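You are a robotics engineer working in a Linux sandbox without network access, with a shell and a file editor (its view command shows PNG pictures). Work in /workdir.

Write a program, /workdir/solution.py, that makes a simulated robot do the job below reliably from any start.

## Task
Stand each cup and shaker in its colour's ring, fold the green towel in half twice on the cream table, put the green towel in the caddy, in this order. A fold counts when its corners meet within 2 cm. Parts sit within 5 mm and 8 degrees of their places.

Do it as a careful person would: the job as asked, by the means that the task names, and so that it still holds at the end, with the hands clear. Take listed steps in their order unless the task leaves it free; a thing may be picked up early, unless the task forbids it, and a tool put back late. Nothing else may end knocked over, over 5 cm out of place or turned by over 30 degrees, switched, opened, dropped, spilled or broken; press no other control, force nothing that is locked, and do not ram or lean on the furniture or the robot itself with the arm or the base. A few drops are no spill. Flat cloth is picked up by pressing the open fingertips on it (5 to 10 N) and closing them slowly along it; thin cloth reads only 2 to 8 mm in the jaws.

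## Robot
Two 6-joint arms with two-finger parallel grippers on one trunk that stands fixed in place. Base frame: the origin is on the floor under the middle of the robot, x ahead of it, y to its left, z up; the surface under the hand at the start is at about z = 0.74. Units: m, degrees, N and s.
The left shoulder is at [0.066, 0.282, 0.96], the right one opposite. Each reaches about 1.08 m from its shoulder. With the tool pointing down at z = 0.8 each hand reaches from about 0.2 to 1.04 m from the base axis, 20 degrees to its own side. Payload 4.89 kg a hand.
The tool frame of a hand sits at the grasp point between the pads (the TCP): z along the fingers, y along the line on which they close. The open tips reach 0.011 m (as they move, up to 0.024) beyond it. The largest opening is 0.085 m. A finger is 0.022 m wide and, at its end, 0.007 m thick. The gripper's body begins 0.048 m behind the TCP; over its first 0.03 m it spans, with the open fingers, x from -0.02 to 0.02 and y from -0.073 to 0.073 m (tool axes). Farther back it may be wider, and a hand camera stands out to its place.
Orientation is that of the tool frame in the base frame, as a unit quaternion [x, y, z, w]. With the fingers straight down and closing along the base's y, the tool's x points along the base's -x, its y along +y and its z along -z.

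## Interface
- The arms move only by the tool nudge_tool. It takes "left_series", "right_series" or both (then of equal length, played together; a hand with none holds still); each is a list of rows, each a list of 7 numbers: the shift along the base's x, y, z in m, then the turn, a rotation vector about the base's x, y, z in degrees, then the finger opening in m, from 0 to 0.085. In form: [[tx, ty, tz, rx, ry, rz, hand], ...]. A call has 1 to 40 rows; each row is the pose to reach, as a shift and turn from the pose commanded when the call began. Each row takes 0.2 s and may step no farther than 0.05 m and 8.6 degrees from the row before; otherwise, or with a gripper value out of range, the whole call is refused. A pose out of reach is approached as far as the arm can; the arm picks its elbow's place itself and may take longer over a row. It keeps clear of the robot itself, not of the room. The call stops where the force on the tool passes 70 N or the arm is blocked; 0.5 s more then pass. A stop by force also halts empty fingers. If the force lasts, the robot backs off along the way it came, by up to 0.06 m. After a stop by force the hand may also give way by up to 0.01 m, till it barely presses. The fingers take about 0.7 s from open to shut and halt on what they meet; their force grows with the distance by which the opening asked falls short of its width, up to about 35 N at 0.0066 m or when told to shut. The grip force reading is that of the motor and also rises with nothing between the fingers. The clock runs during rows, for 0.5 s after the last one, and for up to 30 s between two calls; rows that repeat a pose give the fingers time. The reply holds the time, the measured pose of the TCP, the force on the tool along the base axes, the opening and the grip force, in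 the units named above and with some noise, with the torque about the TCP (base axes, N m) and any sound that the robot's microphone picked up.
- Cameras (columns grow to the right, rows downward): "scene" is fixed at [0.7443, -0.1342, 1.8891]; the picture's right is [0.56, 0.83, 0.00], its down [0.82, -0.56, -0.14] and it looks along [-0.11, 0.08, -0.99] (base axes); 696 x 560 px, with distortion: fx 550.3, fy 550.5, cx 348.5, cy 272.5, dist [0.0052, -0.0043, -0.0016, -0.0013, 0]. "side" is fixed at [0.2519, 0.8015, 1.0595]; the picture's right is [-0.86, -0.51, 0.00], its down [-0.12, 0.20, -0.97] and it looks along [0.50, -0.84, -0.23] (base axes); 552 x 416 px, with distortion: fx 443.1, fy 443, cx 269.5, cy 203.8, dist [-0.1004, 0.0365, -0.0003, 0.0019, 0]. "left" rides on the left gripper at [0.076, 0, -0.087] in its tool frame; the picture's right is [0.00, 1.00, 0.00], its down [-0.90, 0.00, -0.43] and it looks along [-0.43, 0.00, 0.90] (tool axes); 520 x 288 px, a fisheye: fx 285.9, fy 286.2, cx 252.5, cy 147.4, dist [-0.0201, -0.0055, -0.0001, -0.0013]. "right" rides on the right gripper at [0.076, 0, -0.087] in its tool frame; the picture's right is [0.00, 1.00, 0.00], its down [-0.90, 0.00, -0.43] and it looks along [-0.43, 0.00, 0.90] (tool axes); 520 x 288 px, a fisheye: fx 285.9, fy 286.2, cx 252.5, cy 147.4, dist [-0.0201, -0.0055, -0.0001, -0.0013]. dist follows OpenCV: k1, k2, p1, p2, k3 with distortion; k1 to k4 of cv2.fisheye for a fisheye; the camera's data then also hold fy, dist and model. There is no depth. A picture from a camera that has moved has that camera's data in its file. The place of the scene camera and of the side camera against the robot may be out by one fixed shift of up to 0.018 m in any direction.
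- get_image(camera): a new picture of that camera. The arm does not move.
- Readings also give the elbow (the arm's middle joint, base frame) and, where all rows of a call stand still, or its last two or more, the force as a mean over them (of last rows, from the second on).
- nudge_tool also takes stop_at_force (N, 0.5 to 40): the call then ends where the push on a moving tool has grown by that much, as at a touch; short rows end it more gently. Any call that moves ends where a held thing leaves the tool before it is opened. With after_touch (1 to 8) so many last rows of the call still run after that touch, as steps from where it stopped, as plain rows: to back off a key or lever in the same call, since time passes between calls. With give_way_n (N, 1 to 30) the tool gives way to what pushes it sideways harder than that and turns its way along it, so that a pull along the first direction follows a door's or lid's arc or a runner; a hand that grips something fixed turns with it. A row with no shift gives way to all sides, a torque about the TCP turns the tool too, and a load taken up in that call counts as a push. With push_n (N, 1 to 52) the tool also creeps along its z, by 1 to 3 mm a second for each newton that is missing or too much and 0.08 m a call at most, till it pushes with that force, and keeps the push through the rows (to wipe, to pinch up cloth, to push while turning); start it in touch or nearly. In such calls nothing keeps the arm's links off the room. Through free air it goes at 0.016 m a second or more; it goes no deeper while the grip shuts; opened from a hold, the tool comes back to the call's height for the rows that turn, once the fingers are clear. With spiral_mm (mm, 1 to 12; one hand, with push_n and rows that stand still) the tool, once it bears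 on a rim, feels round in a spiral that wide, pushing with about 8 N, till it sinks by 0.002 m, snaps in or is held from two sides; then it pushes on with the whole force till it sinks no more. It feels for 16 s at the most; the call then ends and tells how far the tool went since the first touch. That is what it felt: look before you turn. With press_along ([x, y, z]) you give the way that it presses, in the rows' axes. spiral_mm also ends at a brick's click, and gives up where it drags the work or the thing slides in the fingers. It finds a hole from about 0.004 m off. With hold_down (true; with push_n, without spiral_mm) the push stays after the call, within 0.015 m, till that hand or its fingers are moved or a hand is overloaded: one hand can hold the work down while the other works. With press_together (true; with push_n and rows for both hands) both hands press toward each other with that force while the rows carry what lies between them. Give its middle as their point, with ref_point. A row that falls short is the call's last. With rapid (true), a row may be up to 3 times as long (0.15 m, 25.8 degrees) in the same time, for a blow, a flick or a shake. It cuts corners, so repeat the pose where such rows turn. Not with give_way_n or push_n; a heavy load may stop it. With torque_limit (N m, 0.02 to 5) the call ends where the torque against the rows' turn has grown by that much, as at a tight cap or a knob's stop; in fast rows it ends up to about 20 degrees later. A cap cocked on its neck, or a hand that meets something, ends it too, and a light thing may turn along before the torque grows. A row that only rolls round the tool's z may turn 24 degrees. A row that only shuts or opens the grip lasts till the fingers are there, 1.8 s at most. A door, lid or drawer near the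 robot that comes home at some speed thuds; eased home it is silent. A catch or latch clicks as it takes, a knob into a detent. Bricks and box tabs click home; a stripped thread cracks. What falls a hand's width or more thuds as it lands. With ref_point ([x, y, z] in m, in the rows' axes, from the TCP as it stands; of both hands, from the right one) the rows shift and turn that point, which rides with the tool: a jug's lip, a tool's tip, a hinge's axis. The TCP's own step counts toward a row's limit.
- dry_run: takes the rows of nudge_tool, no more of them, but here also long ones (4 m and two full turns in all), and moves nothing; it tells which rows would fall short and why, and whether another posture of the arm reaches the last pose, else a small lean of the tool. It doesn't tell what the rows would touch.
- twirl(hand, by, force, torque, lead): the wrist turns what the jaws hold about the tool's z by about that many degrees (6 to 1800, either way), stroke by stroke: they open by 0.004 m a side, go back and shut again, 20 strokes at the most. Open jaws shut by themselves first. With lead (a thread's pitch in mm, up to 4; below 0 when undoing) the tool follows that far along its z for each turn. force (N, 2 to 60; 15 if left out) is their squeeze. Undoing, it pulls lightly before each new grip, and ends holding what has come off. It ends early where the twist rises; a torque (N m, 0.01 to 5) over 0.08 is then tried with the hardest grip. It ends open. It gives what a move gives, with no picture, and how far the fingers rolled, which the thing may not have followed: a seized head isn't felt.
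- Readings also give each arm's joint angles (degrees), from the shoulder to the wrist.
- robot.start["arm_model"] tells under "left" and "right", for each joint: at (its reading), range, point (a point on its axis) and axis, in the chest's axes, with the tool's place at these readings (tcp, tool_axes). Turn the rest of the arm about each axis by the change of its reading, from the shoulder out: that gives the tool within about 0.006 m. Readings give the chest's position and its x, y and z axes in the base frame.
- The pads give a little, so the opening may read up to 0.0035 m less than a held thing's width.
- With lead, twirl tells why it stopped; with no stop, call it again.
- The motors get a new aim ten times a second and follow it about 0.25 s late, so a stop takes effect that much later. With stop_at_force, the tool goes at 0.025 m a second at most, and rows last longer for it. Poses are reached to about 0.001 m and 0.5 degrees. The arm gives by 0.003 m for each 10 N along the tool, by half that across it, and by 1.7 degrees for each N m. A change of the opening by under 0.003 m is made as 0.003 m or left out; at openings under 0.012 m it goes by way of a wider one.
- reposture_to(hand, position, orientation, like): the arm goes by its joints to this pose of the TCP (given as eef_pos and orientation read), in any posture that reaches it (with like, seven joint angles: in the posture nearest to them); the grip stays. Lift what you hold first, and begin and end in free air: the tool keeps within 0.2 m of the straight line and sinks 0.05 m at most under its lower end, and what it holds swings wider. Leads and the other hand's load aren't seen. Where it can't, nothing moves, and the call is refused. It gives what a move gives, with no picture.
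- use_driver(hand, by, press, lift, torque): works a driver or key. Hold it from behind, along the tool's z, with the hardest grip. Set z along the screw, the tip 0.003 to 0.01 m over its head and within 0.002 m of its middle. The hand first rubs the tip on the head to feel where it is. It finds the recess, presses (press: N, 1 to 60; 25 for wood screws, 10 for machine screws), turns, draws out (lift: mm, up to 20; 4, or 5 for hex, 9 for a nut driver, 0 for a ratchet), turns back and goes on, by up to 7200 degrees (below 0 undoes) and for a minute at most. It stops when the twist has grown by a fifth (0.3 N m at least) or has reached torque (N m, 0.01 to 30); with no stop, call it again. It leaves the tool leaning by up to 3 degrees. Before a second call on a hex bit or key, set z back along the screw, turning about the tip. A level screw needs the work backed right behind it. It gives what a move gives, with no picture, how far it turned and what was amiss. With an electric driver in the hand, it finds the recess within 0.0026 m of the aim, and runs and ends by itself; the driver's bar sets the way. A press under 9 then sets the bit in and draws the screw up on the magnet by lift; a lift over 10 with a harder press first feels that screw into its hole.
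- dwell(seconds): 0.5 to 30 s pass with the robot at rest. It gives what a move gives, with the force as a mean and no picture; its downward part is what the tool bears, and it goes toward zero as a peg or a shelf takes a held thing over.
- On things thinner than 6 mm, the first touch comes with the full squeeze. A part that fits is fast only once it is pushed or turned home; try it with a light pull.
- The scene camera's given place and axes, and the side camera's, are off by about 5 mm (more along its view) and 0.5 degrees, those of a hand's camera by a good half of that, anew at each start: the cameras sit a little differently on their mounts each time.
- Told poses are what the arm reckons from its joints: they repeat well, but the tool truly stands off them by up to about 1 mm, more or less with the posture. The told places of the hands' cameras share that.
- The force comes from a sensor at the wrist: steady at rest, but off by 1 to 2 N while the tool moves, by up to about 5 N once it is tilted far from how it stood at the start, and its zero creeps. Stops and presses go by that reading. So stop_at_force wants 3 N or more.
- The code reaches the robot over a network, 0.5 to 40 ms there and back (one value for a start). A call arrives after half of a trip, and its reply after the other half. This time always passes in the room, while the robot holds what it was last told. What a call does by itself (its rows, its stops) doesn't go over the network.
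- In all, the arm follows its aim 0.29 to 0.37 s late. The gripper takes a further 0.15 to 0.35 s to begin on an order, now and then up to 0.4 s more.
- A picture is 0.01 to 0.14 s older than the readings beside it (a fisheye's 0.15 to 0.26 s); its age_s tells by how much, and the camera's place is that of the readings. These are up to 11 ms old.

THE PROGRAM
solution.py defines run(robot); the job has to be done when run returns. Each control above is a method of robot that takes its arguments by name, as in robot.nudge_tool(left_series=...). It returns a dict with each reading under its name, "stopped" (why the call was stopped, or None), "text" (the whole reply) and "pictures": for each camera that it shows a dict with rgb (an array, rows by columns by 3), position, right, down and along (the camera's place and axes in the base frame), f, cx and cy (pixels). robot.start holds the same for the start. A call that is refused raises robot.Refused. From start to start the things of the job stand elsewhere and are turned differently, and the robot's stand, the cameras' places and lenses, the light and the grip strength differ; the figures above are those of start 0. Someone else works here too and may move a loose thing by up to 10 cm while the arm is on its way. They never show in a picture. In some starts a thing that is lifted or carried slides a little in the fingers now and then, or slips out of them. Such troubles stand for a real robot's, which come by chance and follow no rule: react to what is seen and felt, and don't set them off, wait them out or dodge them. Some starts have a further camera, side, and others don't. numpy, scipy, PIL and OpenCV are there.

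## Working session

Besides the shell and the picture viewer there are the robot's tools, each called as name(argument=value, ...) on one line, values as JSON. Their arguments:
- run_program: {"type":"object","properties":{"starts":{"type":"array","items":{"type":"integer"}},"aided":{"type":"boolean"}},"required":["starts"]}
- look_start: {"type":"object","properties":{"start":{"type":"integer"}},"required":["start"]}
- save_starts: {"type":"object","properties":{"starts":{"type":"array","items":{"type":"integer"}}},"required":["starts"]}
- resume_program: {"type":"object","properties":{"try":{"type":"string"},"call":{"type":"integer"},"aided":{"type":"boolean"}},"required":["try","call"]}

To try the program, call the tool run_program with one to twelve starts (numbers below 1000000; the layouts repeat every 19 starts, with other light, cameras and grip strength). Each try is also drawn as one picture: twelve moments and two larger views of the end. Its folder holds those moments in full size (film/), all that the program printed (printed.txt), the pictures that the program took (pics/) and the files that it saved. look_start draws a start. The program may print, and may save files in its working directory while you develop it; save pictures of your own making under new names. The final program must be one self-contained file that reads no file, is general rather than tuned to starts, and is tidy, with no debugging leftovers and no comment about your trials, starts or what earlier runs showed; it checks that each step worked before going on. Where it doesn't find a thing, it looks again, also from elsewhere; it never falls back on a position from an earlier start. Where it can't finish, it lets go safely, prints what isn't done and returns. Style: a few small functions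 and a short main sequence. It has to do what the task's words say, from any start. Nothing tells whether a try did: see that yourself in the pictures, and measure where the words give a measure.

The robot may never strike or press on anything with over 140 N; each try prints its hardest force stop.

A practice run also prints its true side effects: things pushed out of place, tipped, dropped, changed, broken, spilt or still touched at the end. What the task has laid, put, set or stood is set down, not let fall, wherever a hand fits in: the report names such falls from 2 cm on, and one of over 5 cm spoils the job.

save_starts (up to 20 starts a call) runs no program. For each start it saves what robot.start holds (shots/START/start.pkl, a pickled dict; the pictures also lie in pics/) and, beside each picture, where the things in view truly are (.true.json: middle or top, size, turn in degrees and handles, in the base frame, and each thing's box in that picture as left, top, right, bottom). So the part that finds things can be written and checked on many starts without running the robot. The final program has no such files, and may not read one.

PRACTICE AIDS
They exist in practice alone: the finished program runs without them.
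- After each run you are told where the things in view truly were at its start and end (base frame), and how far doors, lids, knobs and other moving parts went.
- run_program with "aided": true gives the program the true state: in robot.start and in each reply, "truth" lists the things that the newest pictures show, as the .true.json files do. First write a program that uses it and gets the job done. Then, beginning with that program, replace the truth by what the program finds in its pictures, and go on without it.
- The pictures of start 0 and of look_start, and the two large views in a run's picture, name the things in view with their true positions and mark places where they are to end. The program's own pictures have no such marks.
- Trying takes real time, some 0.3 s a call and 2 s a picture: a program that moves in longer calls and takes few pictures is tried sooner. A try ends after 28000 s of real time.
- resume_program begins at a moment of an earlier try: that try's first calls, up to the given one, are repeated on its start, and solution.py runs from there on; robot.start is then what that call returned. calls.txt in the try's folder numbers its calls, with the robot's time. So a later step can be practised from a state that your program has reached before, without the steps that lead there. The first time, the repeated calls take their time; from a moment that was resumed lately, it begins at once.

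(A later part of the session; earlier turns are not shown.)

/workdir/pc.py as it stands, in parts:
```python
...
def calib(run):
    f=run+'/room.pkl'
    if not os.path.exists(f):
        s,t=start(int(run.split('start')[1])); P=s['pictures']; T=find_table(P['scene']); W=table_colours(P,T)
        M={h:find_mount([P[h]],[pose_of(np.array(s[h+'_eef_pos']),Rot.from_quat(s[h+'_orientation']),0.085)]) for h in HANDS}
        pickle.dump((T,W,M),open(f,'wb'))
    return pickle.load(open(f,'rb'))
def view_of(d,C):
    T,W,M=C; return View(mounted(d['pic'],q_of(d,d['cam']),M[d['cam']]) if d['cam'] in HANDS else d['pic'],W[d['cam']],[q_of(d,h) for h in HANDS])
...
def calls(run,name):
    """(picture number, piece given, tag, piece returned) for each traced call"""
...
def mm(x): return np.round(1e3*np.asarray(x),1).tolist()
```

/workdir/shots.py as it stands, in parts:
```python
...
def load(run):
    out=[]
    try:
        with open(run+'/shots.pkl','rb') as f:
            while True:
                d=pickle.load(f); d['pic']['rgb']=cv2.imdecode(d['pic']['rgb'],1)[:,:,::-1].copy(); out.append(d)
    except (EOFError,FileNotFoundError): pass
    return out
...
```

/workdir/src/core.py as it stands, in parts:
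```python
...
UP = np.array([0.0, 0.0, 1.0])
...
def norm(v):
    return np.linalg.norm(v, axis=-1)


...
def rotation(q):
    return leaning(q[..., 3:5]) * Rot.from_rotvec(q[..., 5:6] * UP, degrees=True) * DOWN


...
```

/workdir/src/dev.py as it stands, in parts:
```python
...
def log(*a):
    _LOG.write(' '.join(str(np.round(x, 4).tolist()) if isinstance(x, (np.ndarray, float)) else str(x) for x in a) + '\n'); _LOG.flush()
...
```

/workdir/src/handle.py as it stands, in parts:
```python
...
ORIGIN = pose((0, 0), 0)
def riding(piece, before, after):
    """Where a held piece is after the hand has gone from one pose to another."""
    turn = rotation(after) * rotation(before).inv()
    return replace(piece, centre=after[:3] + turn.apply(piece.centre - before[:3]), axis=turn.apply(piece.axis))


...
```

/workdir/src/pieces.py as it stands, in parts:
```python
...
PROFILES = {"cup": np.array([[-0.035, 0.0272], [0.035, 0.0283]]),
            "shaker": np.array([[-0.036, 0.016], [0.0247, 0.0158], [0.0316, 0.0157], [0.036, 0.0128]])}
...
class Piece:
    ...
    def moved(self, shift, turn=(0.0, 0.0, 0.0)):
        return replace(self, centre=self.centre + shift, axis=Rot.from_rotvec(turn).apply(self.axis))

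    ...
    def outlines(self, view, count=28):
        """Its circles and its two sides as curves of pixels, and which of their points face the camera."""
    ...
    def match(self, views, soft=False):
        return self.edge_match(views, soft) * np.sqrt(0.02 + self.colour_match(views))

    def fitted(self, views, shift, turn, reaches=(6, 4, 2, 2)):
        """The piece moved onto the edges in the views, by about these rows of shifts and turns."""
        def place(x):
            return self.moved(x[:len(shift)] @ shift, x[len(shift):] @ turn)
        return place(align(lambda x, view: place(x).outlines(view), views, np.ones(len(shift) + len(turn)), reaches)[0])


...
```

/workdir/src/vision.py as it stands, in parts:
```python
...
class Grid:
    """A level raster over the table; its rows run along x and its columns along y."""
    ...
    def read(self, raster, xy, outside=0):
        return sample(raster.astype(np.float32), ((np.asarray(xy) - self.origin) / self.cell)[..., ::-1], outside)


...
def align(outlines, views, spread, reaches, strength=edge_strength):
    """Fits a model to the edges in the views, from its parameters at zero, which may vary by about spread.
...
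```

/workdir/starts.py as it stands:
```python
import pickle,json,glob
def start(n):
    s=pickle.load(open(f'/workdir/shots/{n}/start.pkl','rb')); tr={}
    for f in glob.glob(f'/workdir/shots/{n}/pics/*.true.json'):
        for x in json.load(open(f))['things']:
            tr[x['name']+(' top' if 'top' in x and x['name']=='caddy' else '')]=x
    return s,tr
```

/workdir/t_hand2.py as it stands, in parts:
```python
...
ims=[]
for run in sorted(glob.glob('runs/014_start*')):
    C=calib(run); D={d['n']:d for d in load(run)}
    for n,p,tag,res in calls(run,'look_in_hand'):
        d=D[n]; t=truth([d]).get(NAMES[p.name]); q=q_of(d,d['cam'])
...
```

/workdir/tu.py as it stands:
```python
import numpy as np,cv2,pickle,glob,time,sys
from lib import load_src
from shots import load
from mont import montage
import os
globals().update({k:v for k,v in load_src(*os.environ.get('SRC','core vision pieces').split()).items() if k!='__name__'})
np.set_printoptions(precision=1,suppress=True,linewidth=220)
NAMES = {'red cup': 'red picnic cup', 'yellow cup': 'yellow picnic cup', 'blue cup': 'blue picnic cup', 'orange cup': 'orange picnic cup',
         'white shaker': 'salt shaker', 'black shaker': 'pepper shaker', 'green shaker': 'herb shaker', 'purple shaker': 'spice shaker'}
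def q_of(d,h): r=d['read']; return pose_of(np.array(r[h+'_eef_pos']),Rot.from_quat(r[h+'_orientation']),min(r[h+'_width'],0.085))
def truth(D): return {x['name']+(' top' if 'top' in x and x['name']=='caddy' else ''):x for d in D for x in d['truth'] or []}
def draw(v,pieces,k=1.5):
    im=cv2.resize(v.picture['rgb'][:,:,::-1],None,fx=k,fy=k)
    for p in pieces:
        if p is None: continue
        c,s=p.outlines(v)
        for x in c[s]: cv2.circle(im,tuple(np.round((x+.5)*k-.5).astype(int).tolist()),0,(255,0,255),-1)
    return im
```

View /workdir/v/o.png

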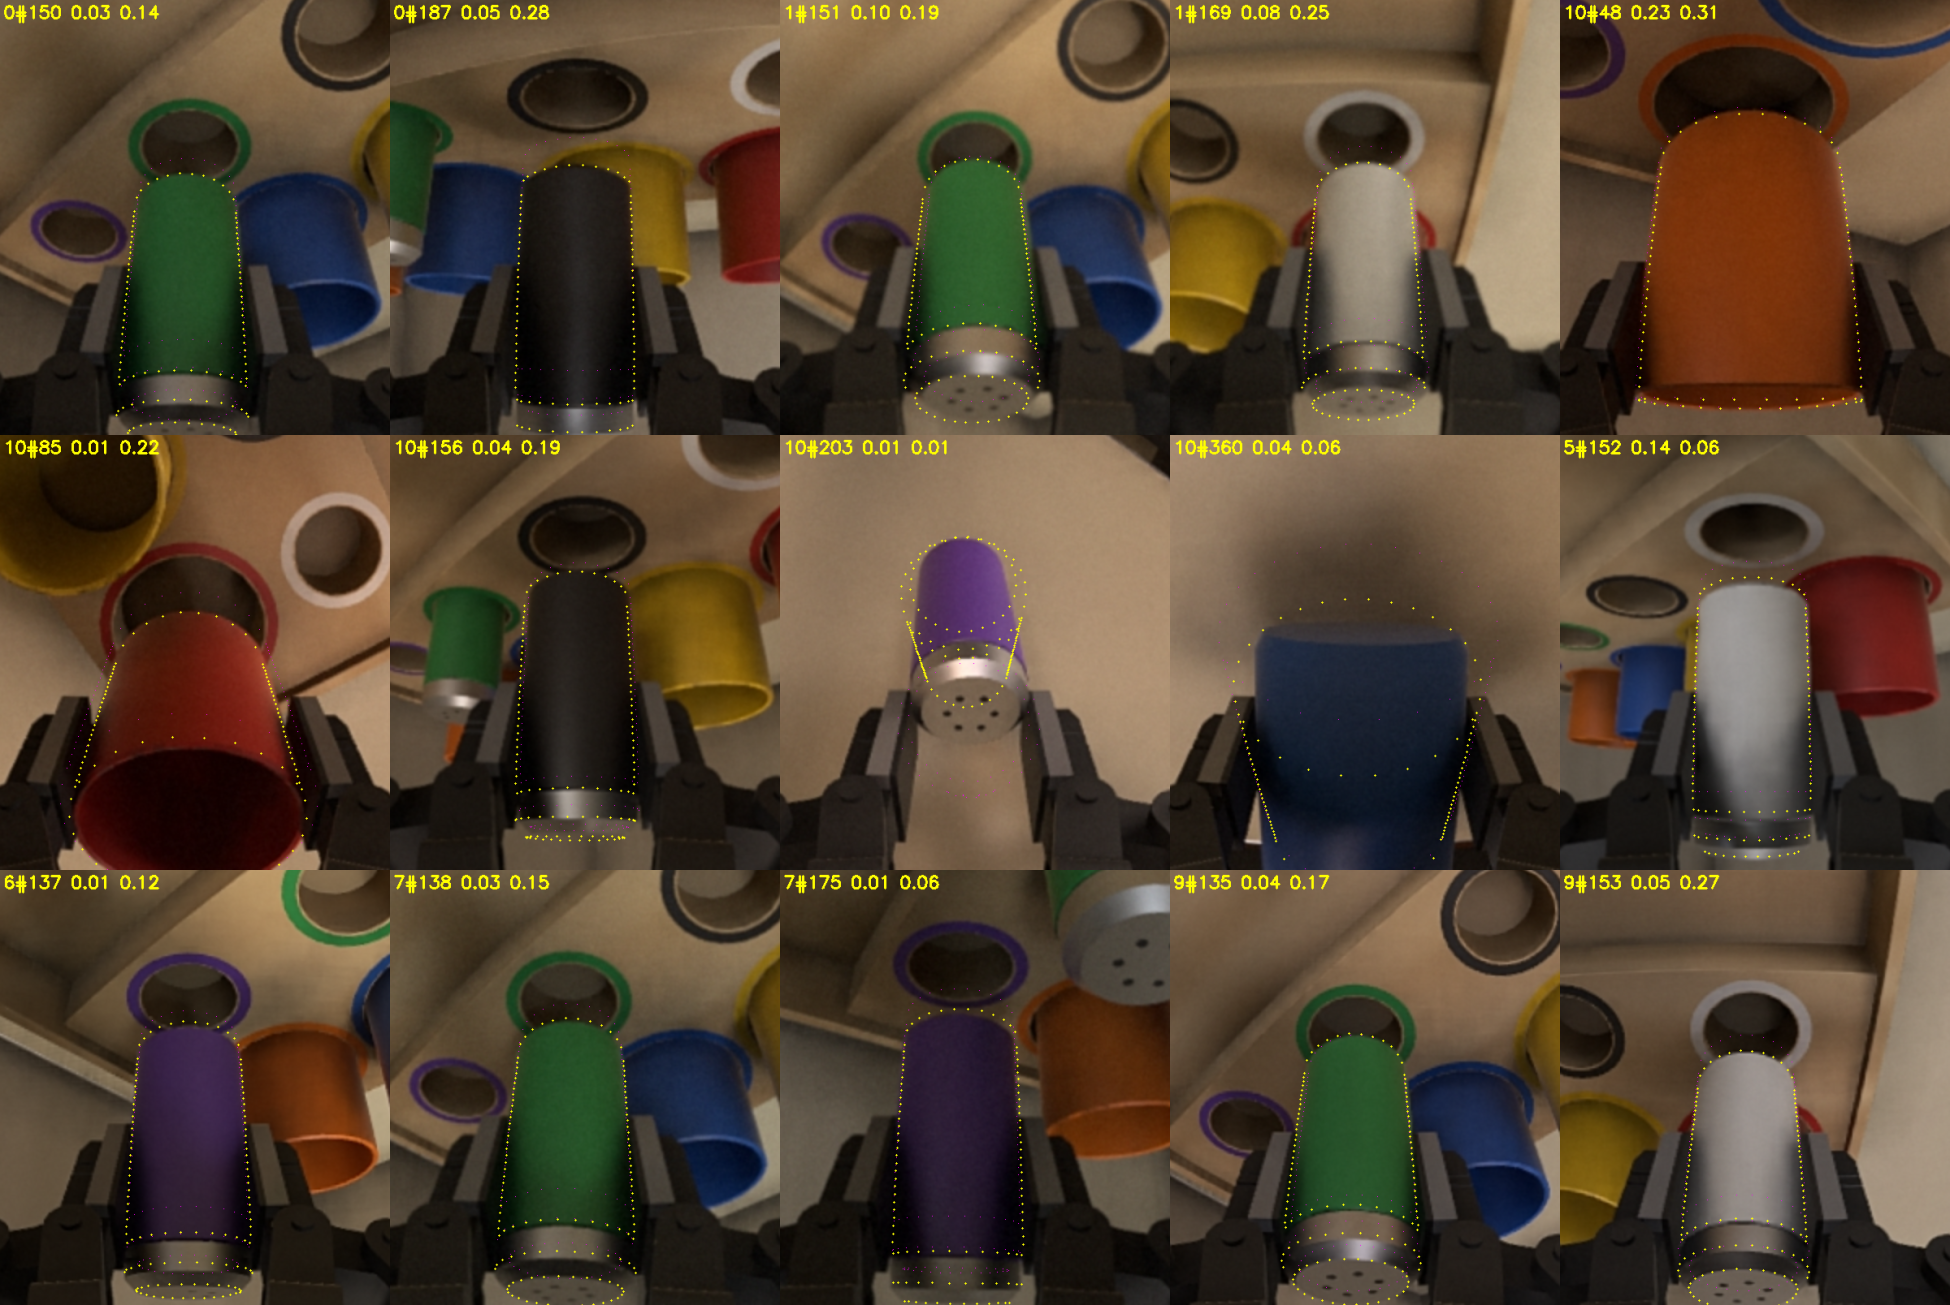

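```bash
cd /workdir && cat > t_hand.py <<'E'
from pc import *
def lih(view,q,load,PEN=0.7,N=3):
    piece, (x, y, z) = riding(load, ORIGIN, q), rotation(q).as_matrix().T
    slides = Grid((0, 0), 0.012, 0.002).xy.reshape(-1, 2) @ (x, z)
    found = []
    for turn in (0, -0.1, 0.1, -0.25, 0.25, -0.5, 0.5, -0.9, 0.9):
        turn_=Rot.from_rotvec(turn * y)
        base = replace(piece, centre=q[:3] + turn_.apply(piece.centre - q[:3]), axis=turn_.apply(piece.axis))
        guesses = replace(base, centre=base.centre + slides, axis=np.tile(base.axis, (len(slides), 1)))
        s = guesses.match([view], soft=True) * (1 - 0.3 * (norm(slides) / 0.012) ** 2)
        for i in np.argsort(-s)[:N if turn==0 else 1]:
            fit = base.moved(slides[i]).fitted([view], 0.002 * np.array([x, z]), np.array([(0.04 if turn else 0.006) * y]), (4,3,2,2))
            found.append((fit.match([view]), turn, fit))
    return found
out=[]
for run in sorted(glob.glob('runs/014_start*')):
    C=calib(run); D={d['n']:d for d in load(run)}
    for n,p,tag,res in calls(run,'look_in_hand'):
        d=D[n]; t=truth([d]).get(NAMES[p.name]); q=q_of(d,d['cam'])
        v=view_of(d,C); F=lih(v,q,p); a=riding(p,ORIGIN,q); c=np.array(t['centre'])
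        s0,_,b=max([f for f in F if f[1]==0],key=lambda f:f[0]); s1,tt,e=max([f for f in F if f[1]!=0],key=lambda f:f[0])
        out.append((p.kind,norm((a.centre-c)[:2]),norm((b.centre-c)[:2]),a.centre[2]-c[2],b.centre[2]-c[2],abs(a.tilt-t['tilt']),abs(b.tilt-t['tilt'])))
        if out[-1][2]>0.0025 or abs(out[-1][4])>0.004 or s1>1.2*s0 or s0<0.15:
            print(run[9:],n,p.name,'true tilt',t['tilt'],'prior',mm(a.centre-c),'%.1f'%a.tilt,'| s0 %.2f'%s0,mm(b.centre-c),'%.1f'%b.tilt,'| s1 %.2f'%s1,mm(e.centre-c),'%.1f'%e.tilt)
for k in('cup','shaker'):
    A=np.array([r[1:] for r in out if r[0]==k])*(1e3,1e3,1e3,1e3,1,1); print(k,len(A),'median',np.median(A,0),'p90',np.quantile(abs(A),.9,axis=0),'max',abs(A).max(0))
E
time python3 t_hand.py
```

```text
start0 79 red cup true tilt 0 prior [0.5, 0.6, 0.0] 0.4 | s0 0.57 [-0.1, 1.6, 4.0] 0.4 | s1 0.33 [-0.7, 2.6, 1.3] 4.2
start0 216 white shaker true tilt 1 prior [0.5, -0.3, 1.1] 0.3 | s0 0.07 [0.3, -0.3, 0.5] 0.3 | s1 0.22 [12.1, 6.4, 0.8] 28.2
start0 286 black shaker true tilt 1 prior [3.2, -2.1, -6.2] 0.7 | s0 0.20 [3.7, -2.4, -2.2] 0.6 | s1 0.28 [6.2, -3.8, -6.5] 4.9
start1 151 green shaker true tilt 0 prior [3.9, -2.1, -8.3] 0.2 | s0 0.21 [3.9, -2.1, -2.8] 0.4 | s1 0.27 [4.2, -2.5, -4.5] 3.8
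start1 169 white shaker true tilt 0 prior [-2.9, 0.8, -4.4] 0.2 | s0 0.28 [1.8, 0.8, -1.4] 0.2 | s1 0.34 [3.2, 0.8, -2.2] 2.0
start1 236 black shaker true tilt 0 prior [-0.5, 1.4, 0.1] 0.2 | s0 0.29 [2.6, 0.6, -2.0] 0.2 | s1 0.27 [5.2, -0.1, -3.4] 2.3
start1 254 white shaker true tilt 2 prior [-1.0, -0.2, 1.7] 0.2 | s0 0.29 [1.6, 1.3, 4.7] 0.2 | s1 0.27 [1.8, 1.5, 3.6] 1.5
start10 48 orange cup true tilt 3 prior [-1.4, 1.7, -0.2] 0.3 | s0 0.34 [-0.5, 0.3, -0.1] 0.3 | s1 0.46 [0.0, -0.7, -1.6] 3.4
start10 85 red cup true tilt 2 prior [-4.5, -7.4, 4.3] 0.4 | s0 0.33 [-1.5, -2.2, 7.2] 0.4 | s1 0.31 [-0.3, -0.1, -0.3] 3.5
start10 156 black shaker true tilt 0 prior [0.5, 1.0, -2.8] 0.1 | s0 0.18 [1.3, 0.2, -0.5] 0.1 | s1 0.33 [3.5, -2.0, -1.5] 5.2
start10 203 purple shaker true tilt 57 prior [23.4, 25.1, 3.4] 0.4 | s0 0.02 [17.4, 19.1, -5.9] 0.4 | s1 0.12 [5.5, 7.4, 18.9] 52.9
start10 249 purple shaker true tilt 0 prior [0.2, -0.5, -0.4] 0.3 | s0 0.26 [1.0, -1.9, -1.8] 0.4 | s1 0.35 [1.5, -2.8, -2.0] 3.2
start10 286 white shaker true tilt 0 prior [0.4, 0.0, -1.6] 0.3 | s0 0.06 [-0.3, -0.8, -1.4] 0.3 | s1 0.22 [8.9, 8.5, -0.3] 27.9
start10 360 blue cup true tilt 57 prior [16.9, -0.4, 0.7] 89.6 | s0 0.11 [19.4, -0.4, 4.7] 89.6 | s1 0.25 [-3.8, -0.3, -3.2] 40.4
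start11 47 red cup true tilt 1 prior [-2.7, 1.6, 0.9] 0.2 | s0 0.28 [-2.8, 1.7, 4.5] 0.2 | s1 0.18 [4.3, -2.5, -1.4] 5.3
start11 337 purple shaker true tilt 0 prior [1.1, -1.4, -0.1] 0.3 | s0 0.20 [0.7, -0.6, -1.1] 0.2 | s1 0.31 [1.6, -2.2, -1.5] 4.4
start2 135 green shaker true tilt 0 prior [1.5, -1.2, -2.5] 0.2 | s0 0.21 [0.4, -0.1, -0.3] 0.2 | s1 0.27 [3.4, -3.1, -4.1] 2.7
start2 151 black shaker true tilt 0 prior [1.8, 0.4, -3.0] 0.1 | s0 0.06 [5.2, 0.4, -3.2] 0.1 | s1 0.08 [3.5, 0.4, -2.8] 2.6
start3 136 black shaker true tilt 1 prior [2.4, -0.1, -3.0] 0.3 | s0 0.11 [4.0, -0.1, -2.0] 0.3 | s1 0.19 [4.4, -0.1, -2.1] 2.6
start4 125 green shaker true tilt 0 prior [0.3, -0.2, 0.1] 0.3 | s0 0.22 [0.5, -0.4, -1.8] 0.2 | s1 0.33 [1.9, -1.7, -2.8] 2.9
start4 142 purple shaker true tilt 0 prior [0.2, 0.4, -3.5] 0.4 | s0 0.27 [0.7, -0.4, -0.5] 0.2 | s1 0.36 [2.0, -2.7, -1.4] 4.4
start4 162 white shaker true tilt 0 prior [0.1, 0.4, -0.8] 0.5 | s0 0.07 [-0.9, -0.2, -0.6] 0.2 | s1 0.17 [1.4, 1.1, -7.7] 14.2
start4 209 black shaker true tilt 0 prior [0.5, 0.8, -2.4] 0.2 | s0 0.07 [-0.3, 0.3, 1.2] 0.1 | s1 0.11 [1.3, 1.3, -7.2] 13.5
start4 238 black shaker true tilt 0 prior [-1.7, 0.1, -1.0] 0.3 | s0 0.32 [2.6, -1.0, -4.2] 0.3 | s1 0.34 [1.0, -0.6, -3.4] 1.5
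start5 188 green shaker true tilt 1 prior [0.3, -0.0, -2.8] 0.3 | s0 0.06 [-0.1, -0.3, 0.3] 0.6 | s1 0.07 [-2.9, -1.9, -1.7] 5.3
start5 217 green shaker true tilt 0 prior [1.0, -0.4, -0.3] 0.1 | s0 0.21 [1.1, -0.5, -0.9] 0.1 | s1 0.32 [2.6, -1.9, -2.1] 3.0
start5 236 black shaker true tilt 0 prior [-0.0, 0.7, -0.5] 0.1 | s0 0.06 [-0.2, 0.6, 1.3] 0.5 | s1 0.10 [3.2, 2.6, -9.1] 14.0
start5 283 purple shaker true tilt 0 prior [1.2, 0.8, -1.7] 0.2 | s0 0.06 [0.2, 0.2, 1.2] 0.1 | s1 0.07 [-2.8, -1.6, -1.6] 5.0
start5 312 purple shaker true tilt 0 prior [1.4, -0.7, -0.9] 0.3 | s0 0.29 [0.7, 0.4, 0.3] 0.4 | s1 0.35 [2.0, -1.8, -0.8] 3.7
start6 137 purple shaker true tilt 0 prior [2.4, -2.6, -7.5] 0.1 | s0 0.28 [1.3, -1.5, 0.2] 0.2 | s1 0.39 [4.3, -4.5, -2.3] 8.1
start6 154 green shaker true tilt 0 prior [1.5, -0.9, -3.3] 0.4 | s0 0.26 [1.9, -1.2, -0.7] 0.4 | s1 0.39 [3.5, -2.1, -1.5] 2.8
start6 171 black shaker true tilt 0 prior [2.4, -0.3, -1.5] 0.4 | s0 0.10 [2.7, -0.3, 0.1] 0.4 | s1 0.15 [4.9, -0.3, -0.6] 4.9
start7 194 black shaker true tilt 0 prior [0.1, 0.3, -1.4] 0.2 | s0 0.08 [-0.5, -0.3, 0.0] 0.3 | s1 0.11 [9.4, 9.7, 3.2] 28.6
start8 171 green shaker true tilt 1 prior [-0.4, -0.3, -1.9] 0.6 | s0 0.21 [0.1, -0.8, -2.2] 0.9 | s1 0.33 [1.1, -1.8, -3.5] 3.1
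start9 64 orange cup true tilt 0 prior [-1.3, 1.0, 0.5] 0.2 | s0 0.47 [-1.2, 0.9, 4.2] 0.3 | s1 0.33 [-1.8, 1.6, 1.4] 4.2
start9 135 green shaker true tilt 0 prior [3.6, -2.9, -5.8] 0.1 | s0 0.23 [1.4, -0.7, -0.7] 0.3 | s1 0.29 [3.4, -2.8, -3.0] 3.4
start9 201 black shaker true tilt 0 prior [1.8, -2.6, -3.0] 0.4 | s0 0.26 [4.5, -7.2, -0.1] 0.4 | s1 0.30 [2.1, -3.0, -0.5] 4.4
cup 72 median [ 1.4  1.1 -0.3 -0.3  0.3  0.3] p90 [3.1 2.2 4.4 3.6 1.6 1.5] max [16.9 19.4  8.3  7.2 32.6 32.6]
shaker 62 median [ 1.1  1.  -1.6 -0.7  0.3  0.3] p90 [3.1 2.8 8.  2.8 0.7 0.6] max [34.3 25.8  8.5  5.9 56.6 56.6]
real	0m23.144s
user	0m23.211s
sys	0m0.128s
```

```bash
cd /workdir && cat > t_prof.py <<'E'
from pc import *
res={'cup':[],'shaker':[]}
for run in sorted(glob.glob('runs/014_start*')):
    C=calib(run); D={d['n']:d for d in load(run)}
    for n,p,tag,_ in calls(run,'look_in_hand'):
        d=D[n]; t=truth([d]).get(NAMES[p.name]); q=q_of(d,d['cam'])
        a=riding(p,ORIGIN,q)
        if t['tilt']>1 or a.tilt>1 or p.colour in('black',): continue
        v=view_of(d,C); a=replace(a,centre=np.array(t['centre']),axis=UP); P0=PROFILES[p.kind].copy(); k=P0.size
        def outl(x,view):
            PROFILES[p.kind]=P0+x[3:].reshape(-1,2); r=a.moved(x[:3]).outlines(view); PROFILES[p.kind]=P0; return r
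        x,qual=align(outl,[v],[0.0004]*3+[0.0015,0.0007]*(k//2),(4,3,2,2))
        res[p.kind].append(np.append(1e3*x,qual))
np.set_printoptions(precision=2)
for k,v in res.items(): v=np.array(v); print(k,len(v),'\nmedian',np.median(v,0),'\nsd',v.std(0), PROFILES[k].ravel()*1e3)
E
python3 t_prof.py
```

```text
cup 62 
median [ 0.06 -0.09  0.04  0.66  0.3  -0.02 -0.25  0.91] 
sd [0.29 0.29 0.07 0.66 0.4  0.59 0.37 0.07] [-35.   27.2  35.   28.3]
shaker 40 
median [ 0.13  0.16  0.03  0.02  0.01  0.41  0.01  0.55 -0.01 -0.56 -0.18  0.9 ] 
sd [0.33 0.38 0.14 0.68 0.31 0.59 0.15 0.51 0.13 0.5  0.13 0.06] [-36.   16.   24.7  15.8  31.6  15.7  36.   12.8]
```

```bash
cd /workdir && sed -n '/^#169 /,/^#178 /p' runs/014_start1/log.txt | cut -c1-200; echo; sed -n '/^#201 /,/^#235 /p' runs/014_start9/log.txt | cut -c1-200; python3 - <<'E'
import re,glob,numpy as np
# depth reached relative to plan, for ring insertions
for run in sorted(glob.glob('/workdir/runs/014_start*')):
    L=open(run+'/log.txt').read().split('\n'); out=[]
    for i,l in enumerate(L):
        if l.startswith('==') and 'insert/set_down' in l:
            j=i+1; s=''
            while L[j].startswith('#'):
                s+='S' if 'spiral' in L[j] else 'f' if 'stopped' in L[j] or 'touch' in L[j] or 'grown' in L[j] or 'force' in L[j].split('}')[-1] else '.'; j+=1
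            out.append(l.split()[3][:2]+l.split()[4][0]+':'+s)
    print(run[-7:],*out)
E
```

```text
#169 pic right P/move_piece/insert/look_in_hand
=> look_in_hand (white shaker [-0.003, -0.0, -0.024] [0.616, -0.0, 0.788], )
== P/move_piece/insert/set_down  right white shaker [-0.003, -0.0, -0.024] [0.616, -0.0, 0.788] white shaker [0.779, -0.322, 0.782] [0.0, 0.0, 1.0] 
#170 nudge t=359.0 real=639   | r [0.7668, -0.3217, 0.849] F[-0.3, -0.5, -0.4] w0.0319
#171 nudge t=362.2 real=643 {'stop_at_force': 4} stopped in row 14 (right hand): the force on the tool changed by as much as was asked; the | r [0.7662, -0.3223, 0.8181] F[-0.7, -0.3, 0.7] w0.0319
#172 nudge t=374.1 real=662 {'push_n': 8, 'spiral_mm': 4, 'press_along': [0, 0, -1]} stopped in row 3 (right hand): it sank and bears again, or is held from two sides; the com | r [0.7686, -0.3246, 0.
#173 nudge t=375.3 real=664 {'stop_at_force': 4} stopped in row 3 (right hand): the force on the tool changed by as much as was asked; the  | r [0.7683, -0.3247, 0.8121] F[-0.9, -0.4, 0.9] w0.0319
#174 nudge t=376.7 real=665   | r [0.7692, -0.3248, 0.8124] F[-0.4, -0.6, 0.2] w0.0416
#175 nudge t=377.8 real=666   | r [0.7406, -0.3256, 0.8922] F[-0.9, -0.7, 0.1] w0.0420
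== P/move_piece/look_closely  right white shaker [0.779, -0.322, 0.782] [0.0, 0.0, 1.0] 
#176 dwell t=378.9 real=667 {'seconds': 0.5}  | l [0.4198, 0.428, 1.0007] F[0.4, -0.5, -0.1] w0.0851 | r [0.7408, -0.3255, 0.8923] F[-0.7, -0.9, -0.3] w0.0420
#177 pic right P/move_piece/look_closely
!! look_closely Mishap the white shaker is not where it was
!! move_piece Mishap the white shaker is not where it was
#178 nudge t=379.9 real=670   | r [0.7406, -0.3256, 0.9044] F[-0.6, -0.6, -0.3] w0.0420

#201 pic left P/move_piece/insert/look_in_hand
=> look_in_hand (black shaker [-0.004, 0.0, -0.021] [0.659, -0.0, 0.752], )
!! insert Mishap the black shaker did not go into its ring
== P/move_piece/put_aside  left black shaker [-0.005, 0.0, -0.023] [0.607, 0.0, 0.795] 
== P/move_piece/put_aside/bring  left black shaker [-0.005, 0.0, -0.023] [0.607, 0.0, 0.795] [0.362, -0.008, 0.817, -18.75, 32.476, -60.0, 0.025] 
#202 nudge t=425.3 real=701   | l [0.362, -0.0081, 0.8247] F[1.6, -1.1, 0.7] w0.0318
#203 nudge t=426.3 real=703 {'stop_at_force': 5}  | l [0.362, -0.0078, 0.8171] F[1.7, -0.3, 0.7] w0.0318
== P/move_piece/put_aside/set_down  left black shaker [-0.005, 0.0, -0.023] [0.607, 0.0, 0.795] black shaker [0.367, -0.017, 0.776] [-0.001, 0.002, 1.0] 
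#204 nudge t=427.7 real=704   | l [0.3619, -0.0078, 0.8171] F[1.6, -0.3, 0.9] w0.0318
#205 nudge t=429.4 real=706 {'stop_at_force': 4}  | l [0.362, -0.0081, 0.802] F[1.1, -1.1, 1.1] w0.0318
#206 nudge t=431.3 real=709 {'stop_at_force': 4} stopped in row 7 (left hand): the force on the tool changed by as much as was asked; the c | l [0.3624, -0.0082, 0.7944] F[1.0, -1.0, 2.9] w0.0318
#207 nudge t=432.7 real=710   | l [0.3624, -0.0082, 0.7944] F[0.9, -0.9, 1.7] w0.0476
#208 nudge t=433.8 real=711   | l [0.348, 0.0158, 0.8745] F[0.7, -1.1, 0.1] w0.0476
!! move_piece Mishap the black shaker did not go into its ring
#209 nudge t=434.7 real=712   | l [0.3481, 0.0159, 0.9051] F[1.1, -1.4, 0.9] w0.0476
== P/locate_caddy  
#210 nudge t=438.5 real=715   | l [0.4197, 0.4714, 1.0003] F[0.1, -1.2, 0.4] w0.0847
#211 dwell t=439.5 real=716 {'seconds': 0.5}  | l [0.4197, 0.4714, 1.0003] F[0.0, -1.2, 0.0] w0.0847 | r [0.4208, -0.3277, 1.0004] F[-0.3, 0.2, 0.1] w0.0851
#212 pic scene P/locate_caddy
#213 nudge t=443.0 real=721   | r [0.7444, -0.362, 1.0138] F[-0.5, -0.9, 0.4] w0.0851
#214 dwell t=444.0 real=722 {'seconds': 0.5}  | l [0.4196, 0.4713, 1.0003] F[-0.1, -1.2, 0.0] w0.0847 | r [0.7443, -0.362, 1.0139] F[-0.4, -1.0, 0.5] w0.0851
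#215 pic right P/locate_caddy
== P/locate_pieces  [0.348, 0.016] 
#216 nudge t=447.1 real=727   | r [0.4199, -0.3282, 1.0] F[-0.1, 0.1, 0.4] w0.0851
#217 nudge t=451.6 real=730   | l [0.348, -0.0162, 1.0447] F[0.0, -1.1, -0.1] w0.0847
#218 dwell t=452.7 real=732 {'seconds': 0.5}  | l [0.3481, -0.016, 1.0447] F[0.0, -0.8, -0.4] w0.0847 | r [0.4201, -0.3283, 1.0] F[0.0, -0.2, 0.5] w0.0851
#219 pic left P/locate_pieces
#220 nudge t=457.3 real=738   | l [0.3169, 0.0164, 1.0445] F[0.1, -1.0, -0.4] w0.0847
#221 dwell t=458.3 real=739 {'seconds': 0.5}  | l [0.3169, 0.0163, 1.0445] F[-0.1, -0.9, -0.2] w0.0847 | r [0.4201, -0.3282, 1.0] F[-0.1, -0.2, 0.3] w0.0851
#222 pic left P/locate_pieces
#223 nudge t=462.9 real=746   | l [0.3475, 0.0474, 1.0452] F[-0.5, -0.5, 0.1] w0.0847
#224 dwell t=463.9 real=748 {'seconds': 0.5}  | l [0.3475, 0.0473, 1.0452] F[0.0, -0.6, 0.0] w0.0847 | r [0.4201, -0.3282, 1.0] F[-0.1, -0.1, 0.4] w0.0851
#225 pic left P/locate_pieces
FIND (0.399, black shaker [0.366, -0.015, 0.776] [0.0, 0.0, 1.0])
== P/move_piece  right black shaker [0.366, -0.015, 0.776] [0.0, 0.0, 1.0] black shaker [0.728, -0.341, 0.782] [0.0, 0.0, 1.0] [0.366, -0.015, 0.801, -0.0, -0.0, 45.0, 0.054] [0.728, -0.341, 0.807, -0
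#226 nudge t=470.4 real=758   | l [0.4192, 0.4718, 1.0004] F[-0.1, -1.2, -0.1] w0.0847
== P/move_piece/take  right black shaker [0.366, -0.015, 0.776] [0.0, 0.0, 1.0] [0.366, -0.015, 0.801, -0.0, -0.0, 45.0, 0.054] 
#227 nudge t=473.5 real=761   | r [0.3663, -0.0145, 0.8862] F[-0.4, -0.2, 0.3] w0.0542
== P/move_piece/take/look_closely  right black shaker [0.366, -0.015, 0.776] [0.0, 0.0, 1.0] 
#228 dwell t=474.6 real=763 {'seconds': 0.5}  | l [0.4192, 0.4716, 1.0004] F[-0.2, -1.2, -0.1] w0.0847 | r [0.3661, -0.0146, 0.8859] F[-0.5, -0.3, 0.5] w0.0542
#229 pic right P/move_piece/take/look_closely
=> look_closely black shaker [0.366, -0.014, 0.776] [0.0, 0.0, 1.0]
#230 nudge t=475.6 real=765   | r [0.3659, -0.0147, 0.8515] F[0.0, -0.2, 0.6] w0.0542
#231 nudge t=478.4 real=768 {'stop_at_force': 6}  | r [0.3665, -0.0132, 0.8] F[-0.2, 0.1, 0.3] w0.0542
#232 nudge t=480.6 real=770   | r [0.3665, -0.0134, 0.8001] F[-0.9, 0.4, 0.7] w0.0315
=> take black shaker [-0.0, -0.0, -0.024] [0.006, 0.0, 1.0]
== P/move_piece/insert  right black shaker [-0.0, -0.0, -0.024] [0.006, 0.0, 1.0] [0.728, -0.341, 0.807, -0.0, -0.0, -15.0, 0.042] 
== P/move_piece/insert/bring  right black shaker [-0.0, -0.0, -0.024] [0.006, 0.0, 1.0] [0.728, -0.341, 0.851, -0.0, -0.0, -15.0, 0.042] 
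#233 nudge t=484.8 real=776   | r [0.7272, -0.3412, 0.8846] F[-0.7, 0.3, -0.3] w0.0315
#234 nudge t=487.1 real=779 {'stop_at_force': 5}  | r [0.728, -0.3404, 0.8512] F[-0.4, 0.4, -0.2] w0.0315
== P/move_piece/insert/look_in_hand  right black shaker [-0.0, -0.0, -0.024] [0.006, 0.0, 1.0] 
#235 dwell t=488.1 real=780 {'seconds': 0.5}  | l [0.4192, 0.4716, 1.0004] F[-0.4, -0.9, 0.2] w0.0847 | r [0.7279, -0.3404, 0.8511] F[-0.5, 0.2, -0.2] w0.0315
_start0 yec:.fSf.. rec:..f.. blc:..f.. orc:..f.. grs:..f.. pus:.fSf.. bls:.fS... whs:..f.. bls:.fSf..
_start1 yec:..f.. orc:..f.. blc:..f.. rec:..f.. grs:.fSf.. whs:.fSf.. pus:.fS... bls:..f.. whs:..f..
start10 yec:.fSf.. orc:..f.. rec:.fSf.. rec:.f.. grs:..f.. bls:..f.. pus:..f.. whs:..f.. blc:..f..
start11 yec:..f.. rec:..f.. blc:..f.. orc:..f.. grs:..f.. pus:..f.. bls:..f..
_start2 yec:..f.. orc:..f.. rec:..f.. blc:..f.. whs:..f.. grs:.f.. bls:..f..
_start3 yec:..f.. orc:..f.. rec:..f.. blc:..f.. whs:..f.. bls:..f..
_start4 yec:..f.. orc:..f.. rec:..f.. blc:..f.. grs:..f.. pus:.fSf.. whs:..f.. bls:..f..
_start5 yec:..f.. blc:..f.. rec:..f.. orc:..f.. whs:.fSf.. whs:..f.. grs:..f.. bls:..f.. pus:..f..
_start6 yec:..f.. orc:..f.. rec:..f.. blc:..f.. whs:..f.. pus:..f.. grs:..f.. bls:..f..
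_start7 yec:..f.. rec:..f.. orc:..f.. blc:..f.. grs:..f.. whs:..f.. pus:.fSf.. bls:.fSf..
_start8 yec:..f.. blc:..f.. rec:..f.. orc:..f.. whs:..f.. grs:.fSf.. bls:..f..
_start9 yec:..f.. rec:..f.. orc:..f.. blc:..f.. grs:.fSf.. whs:.fSf.. pus:.fSf.. bls:..f..
```

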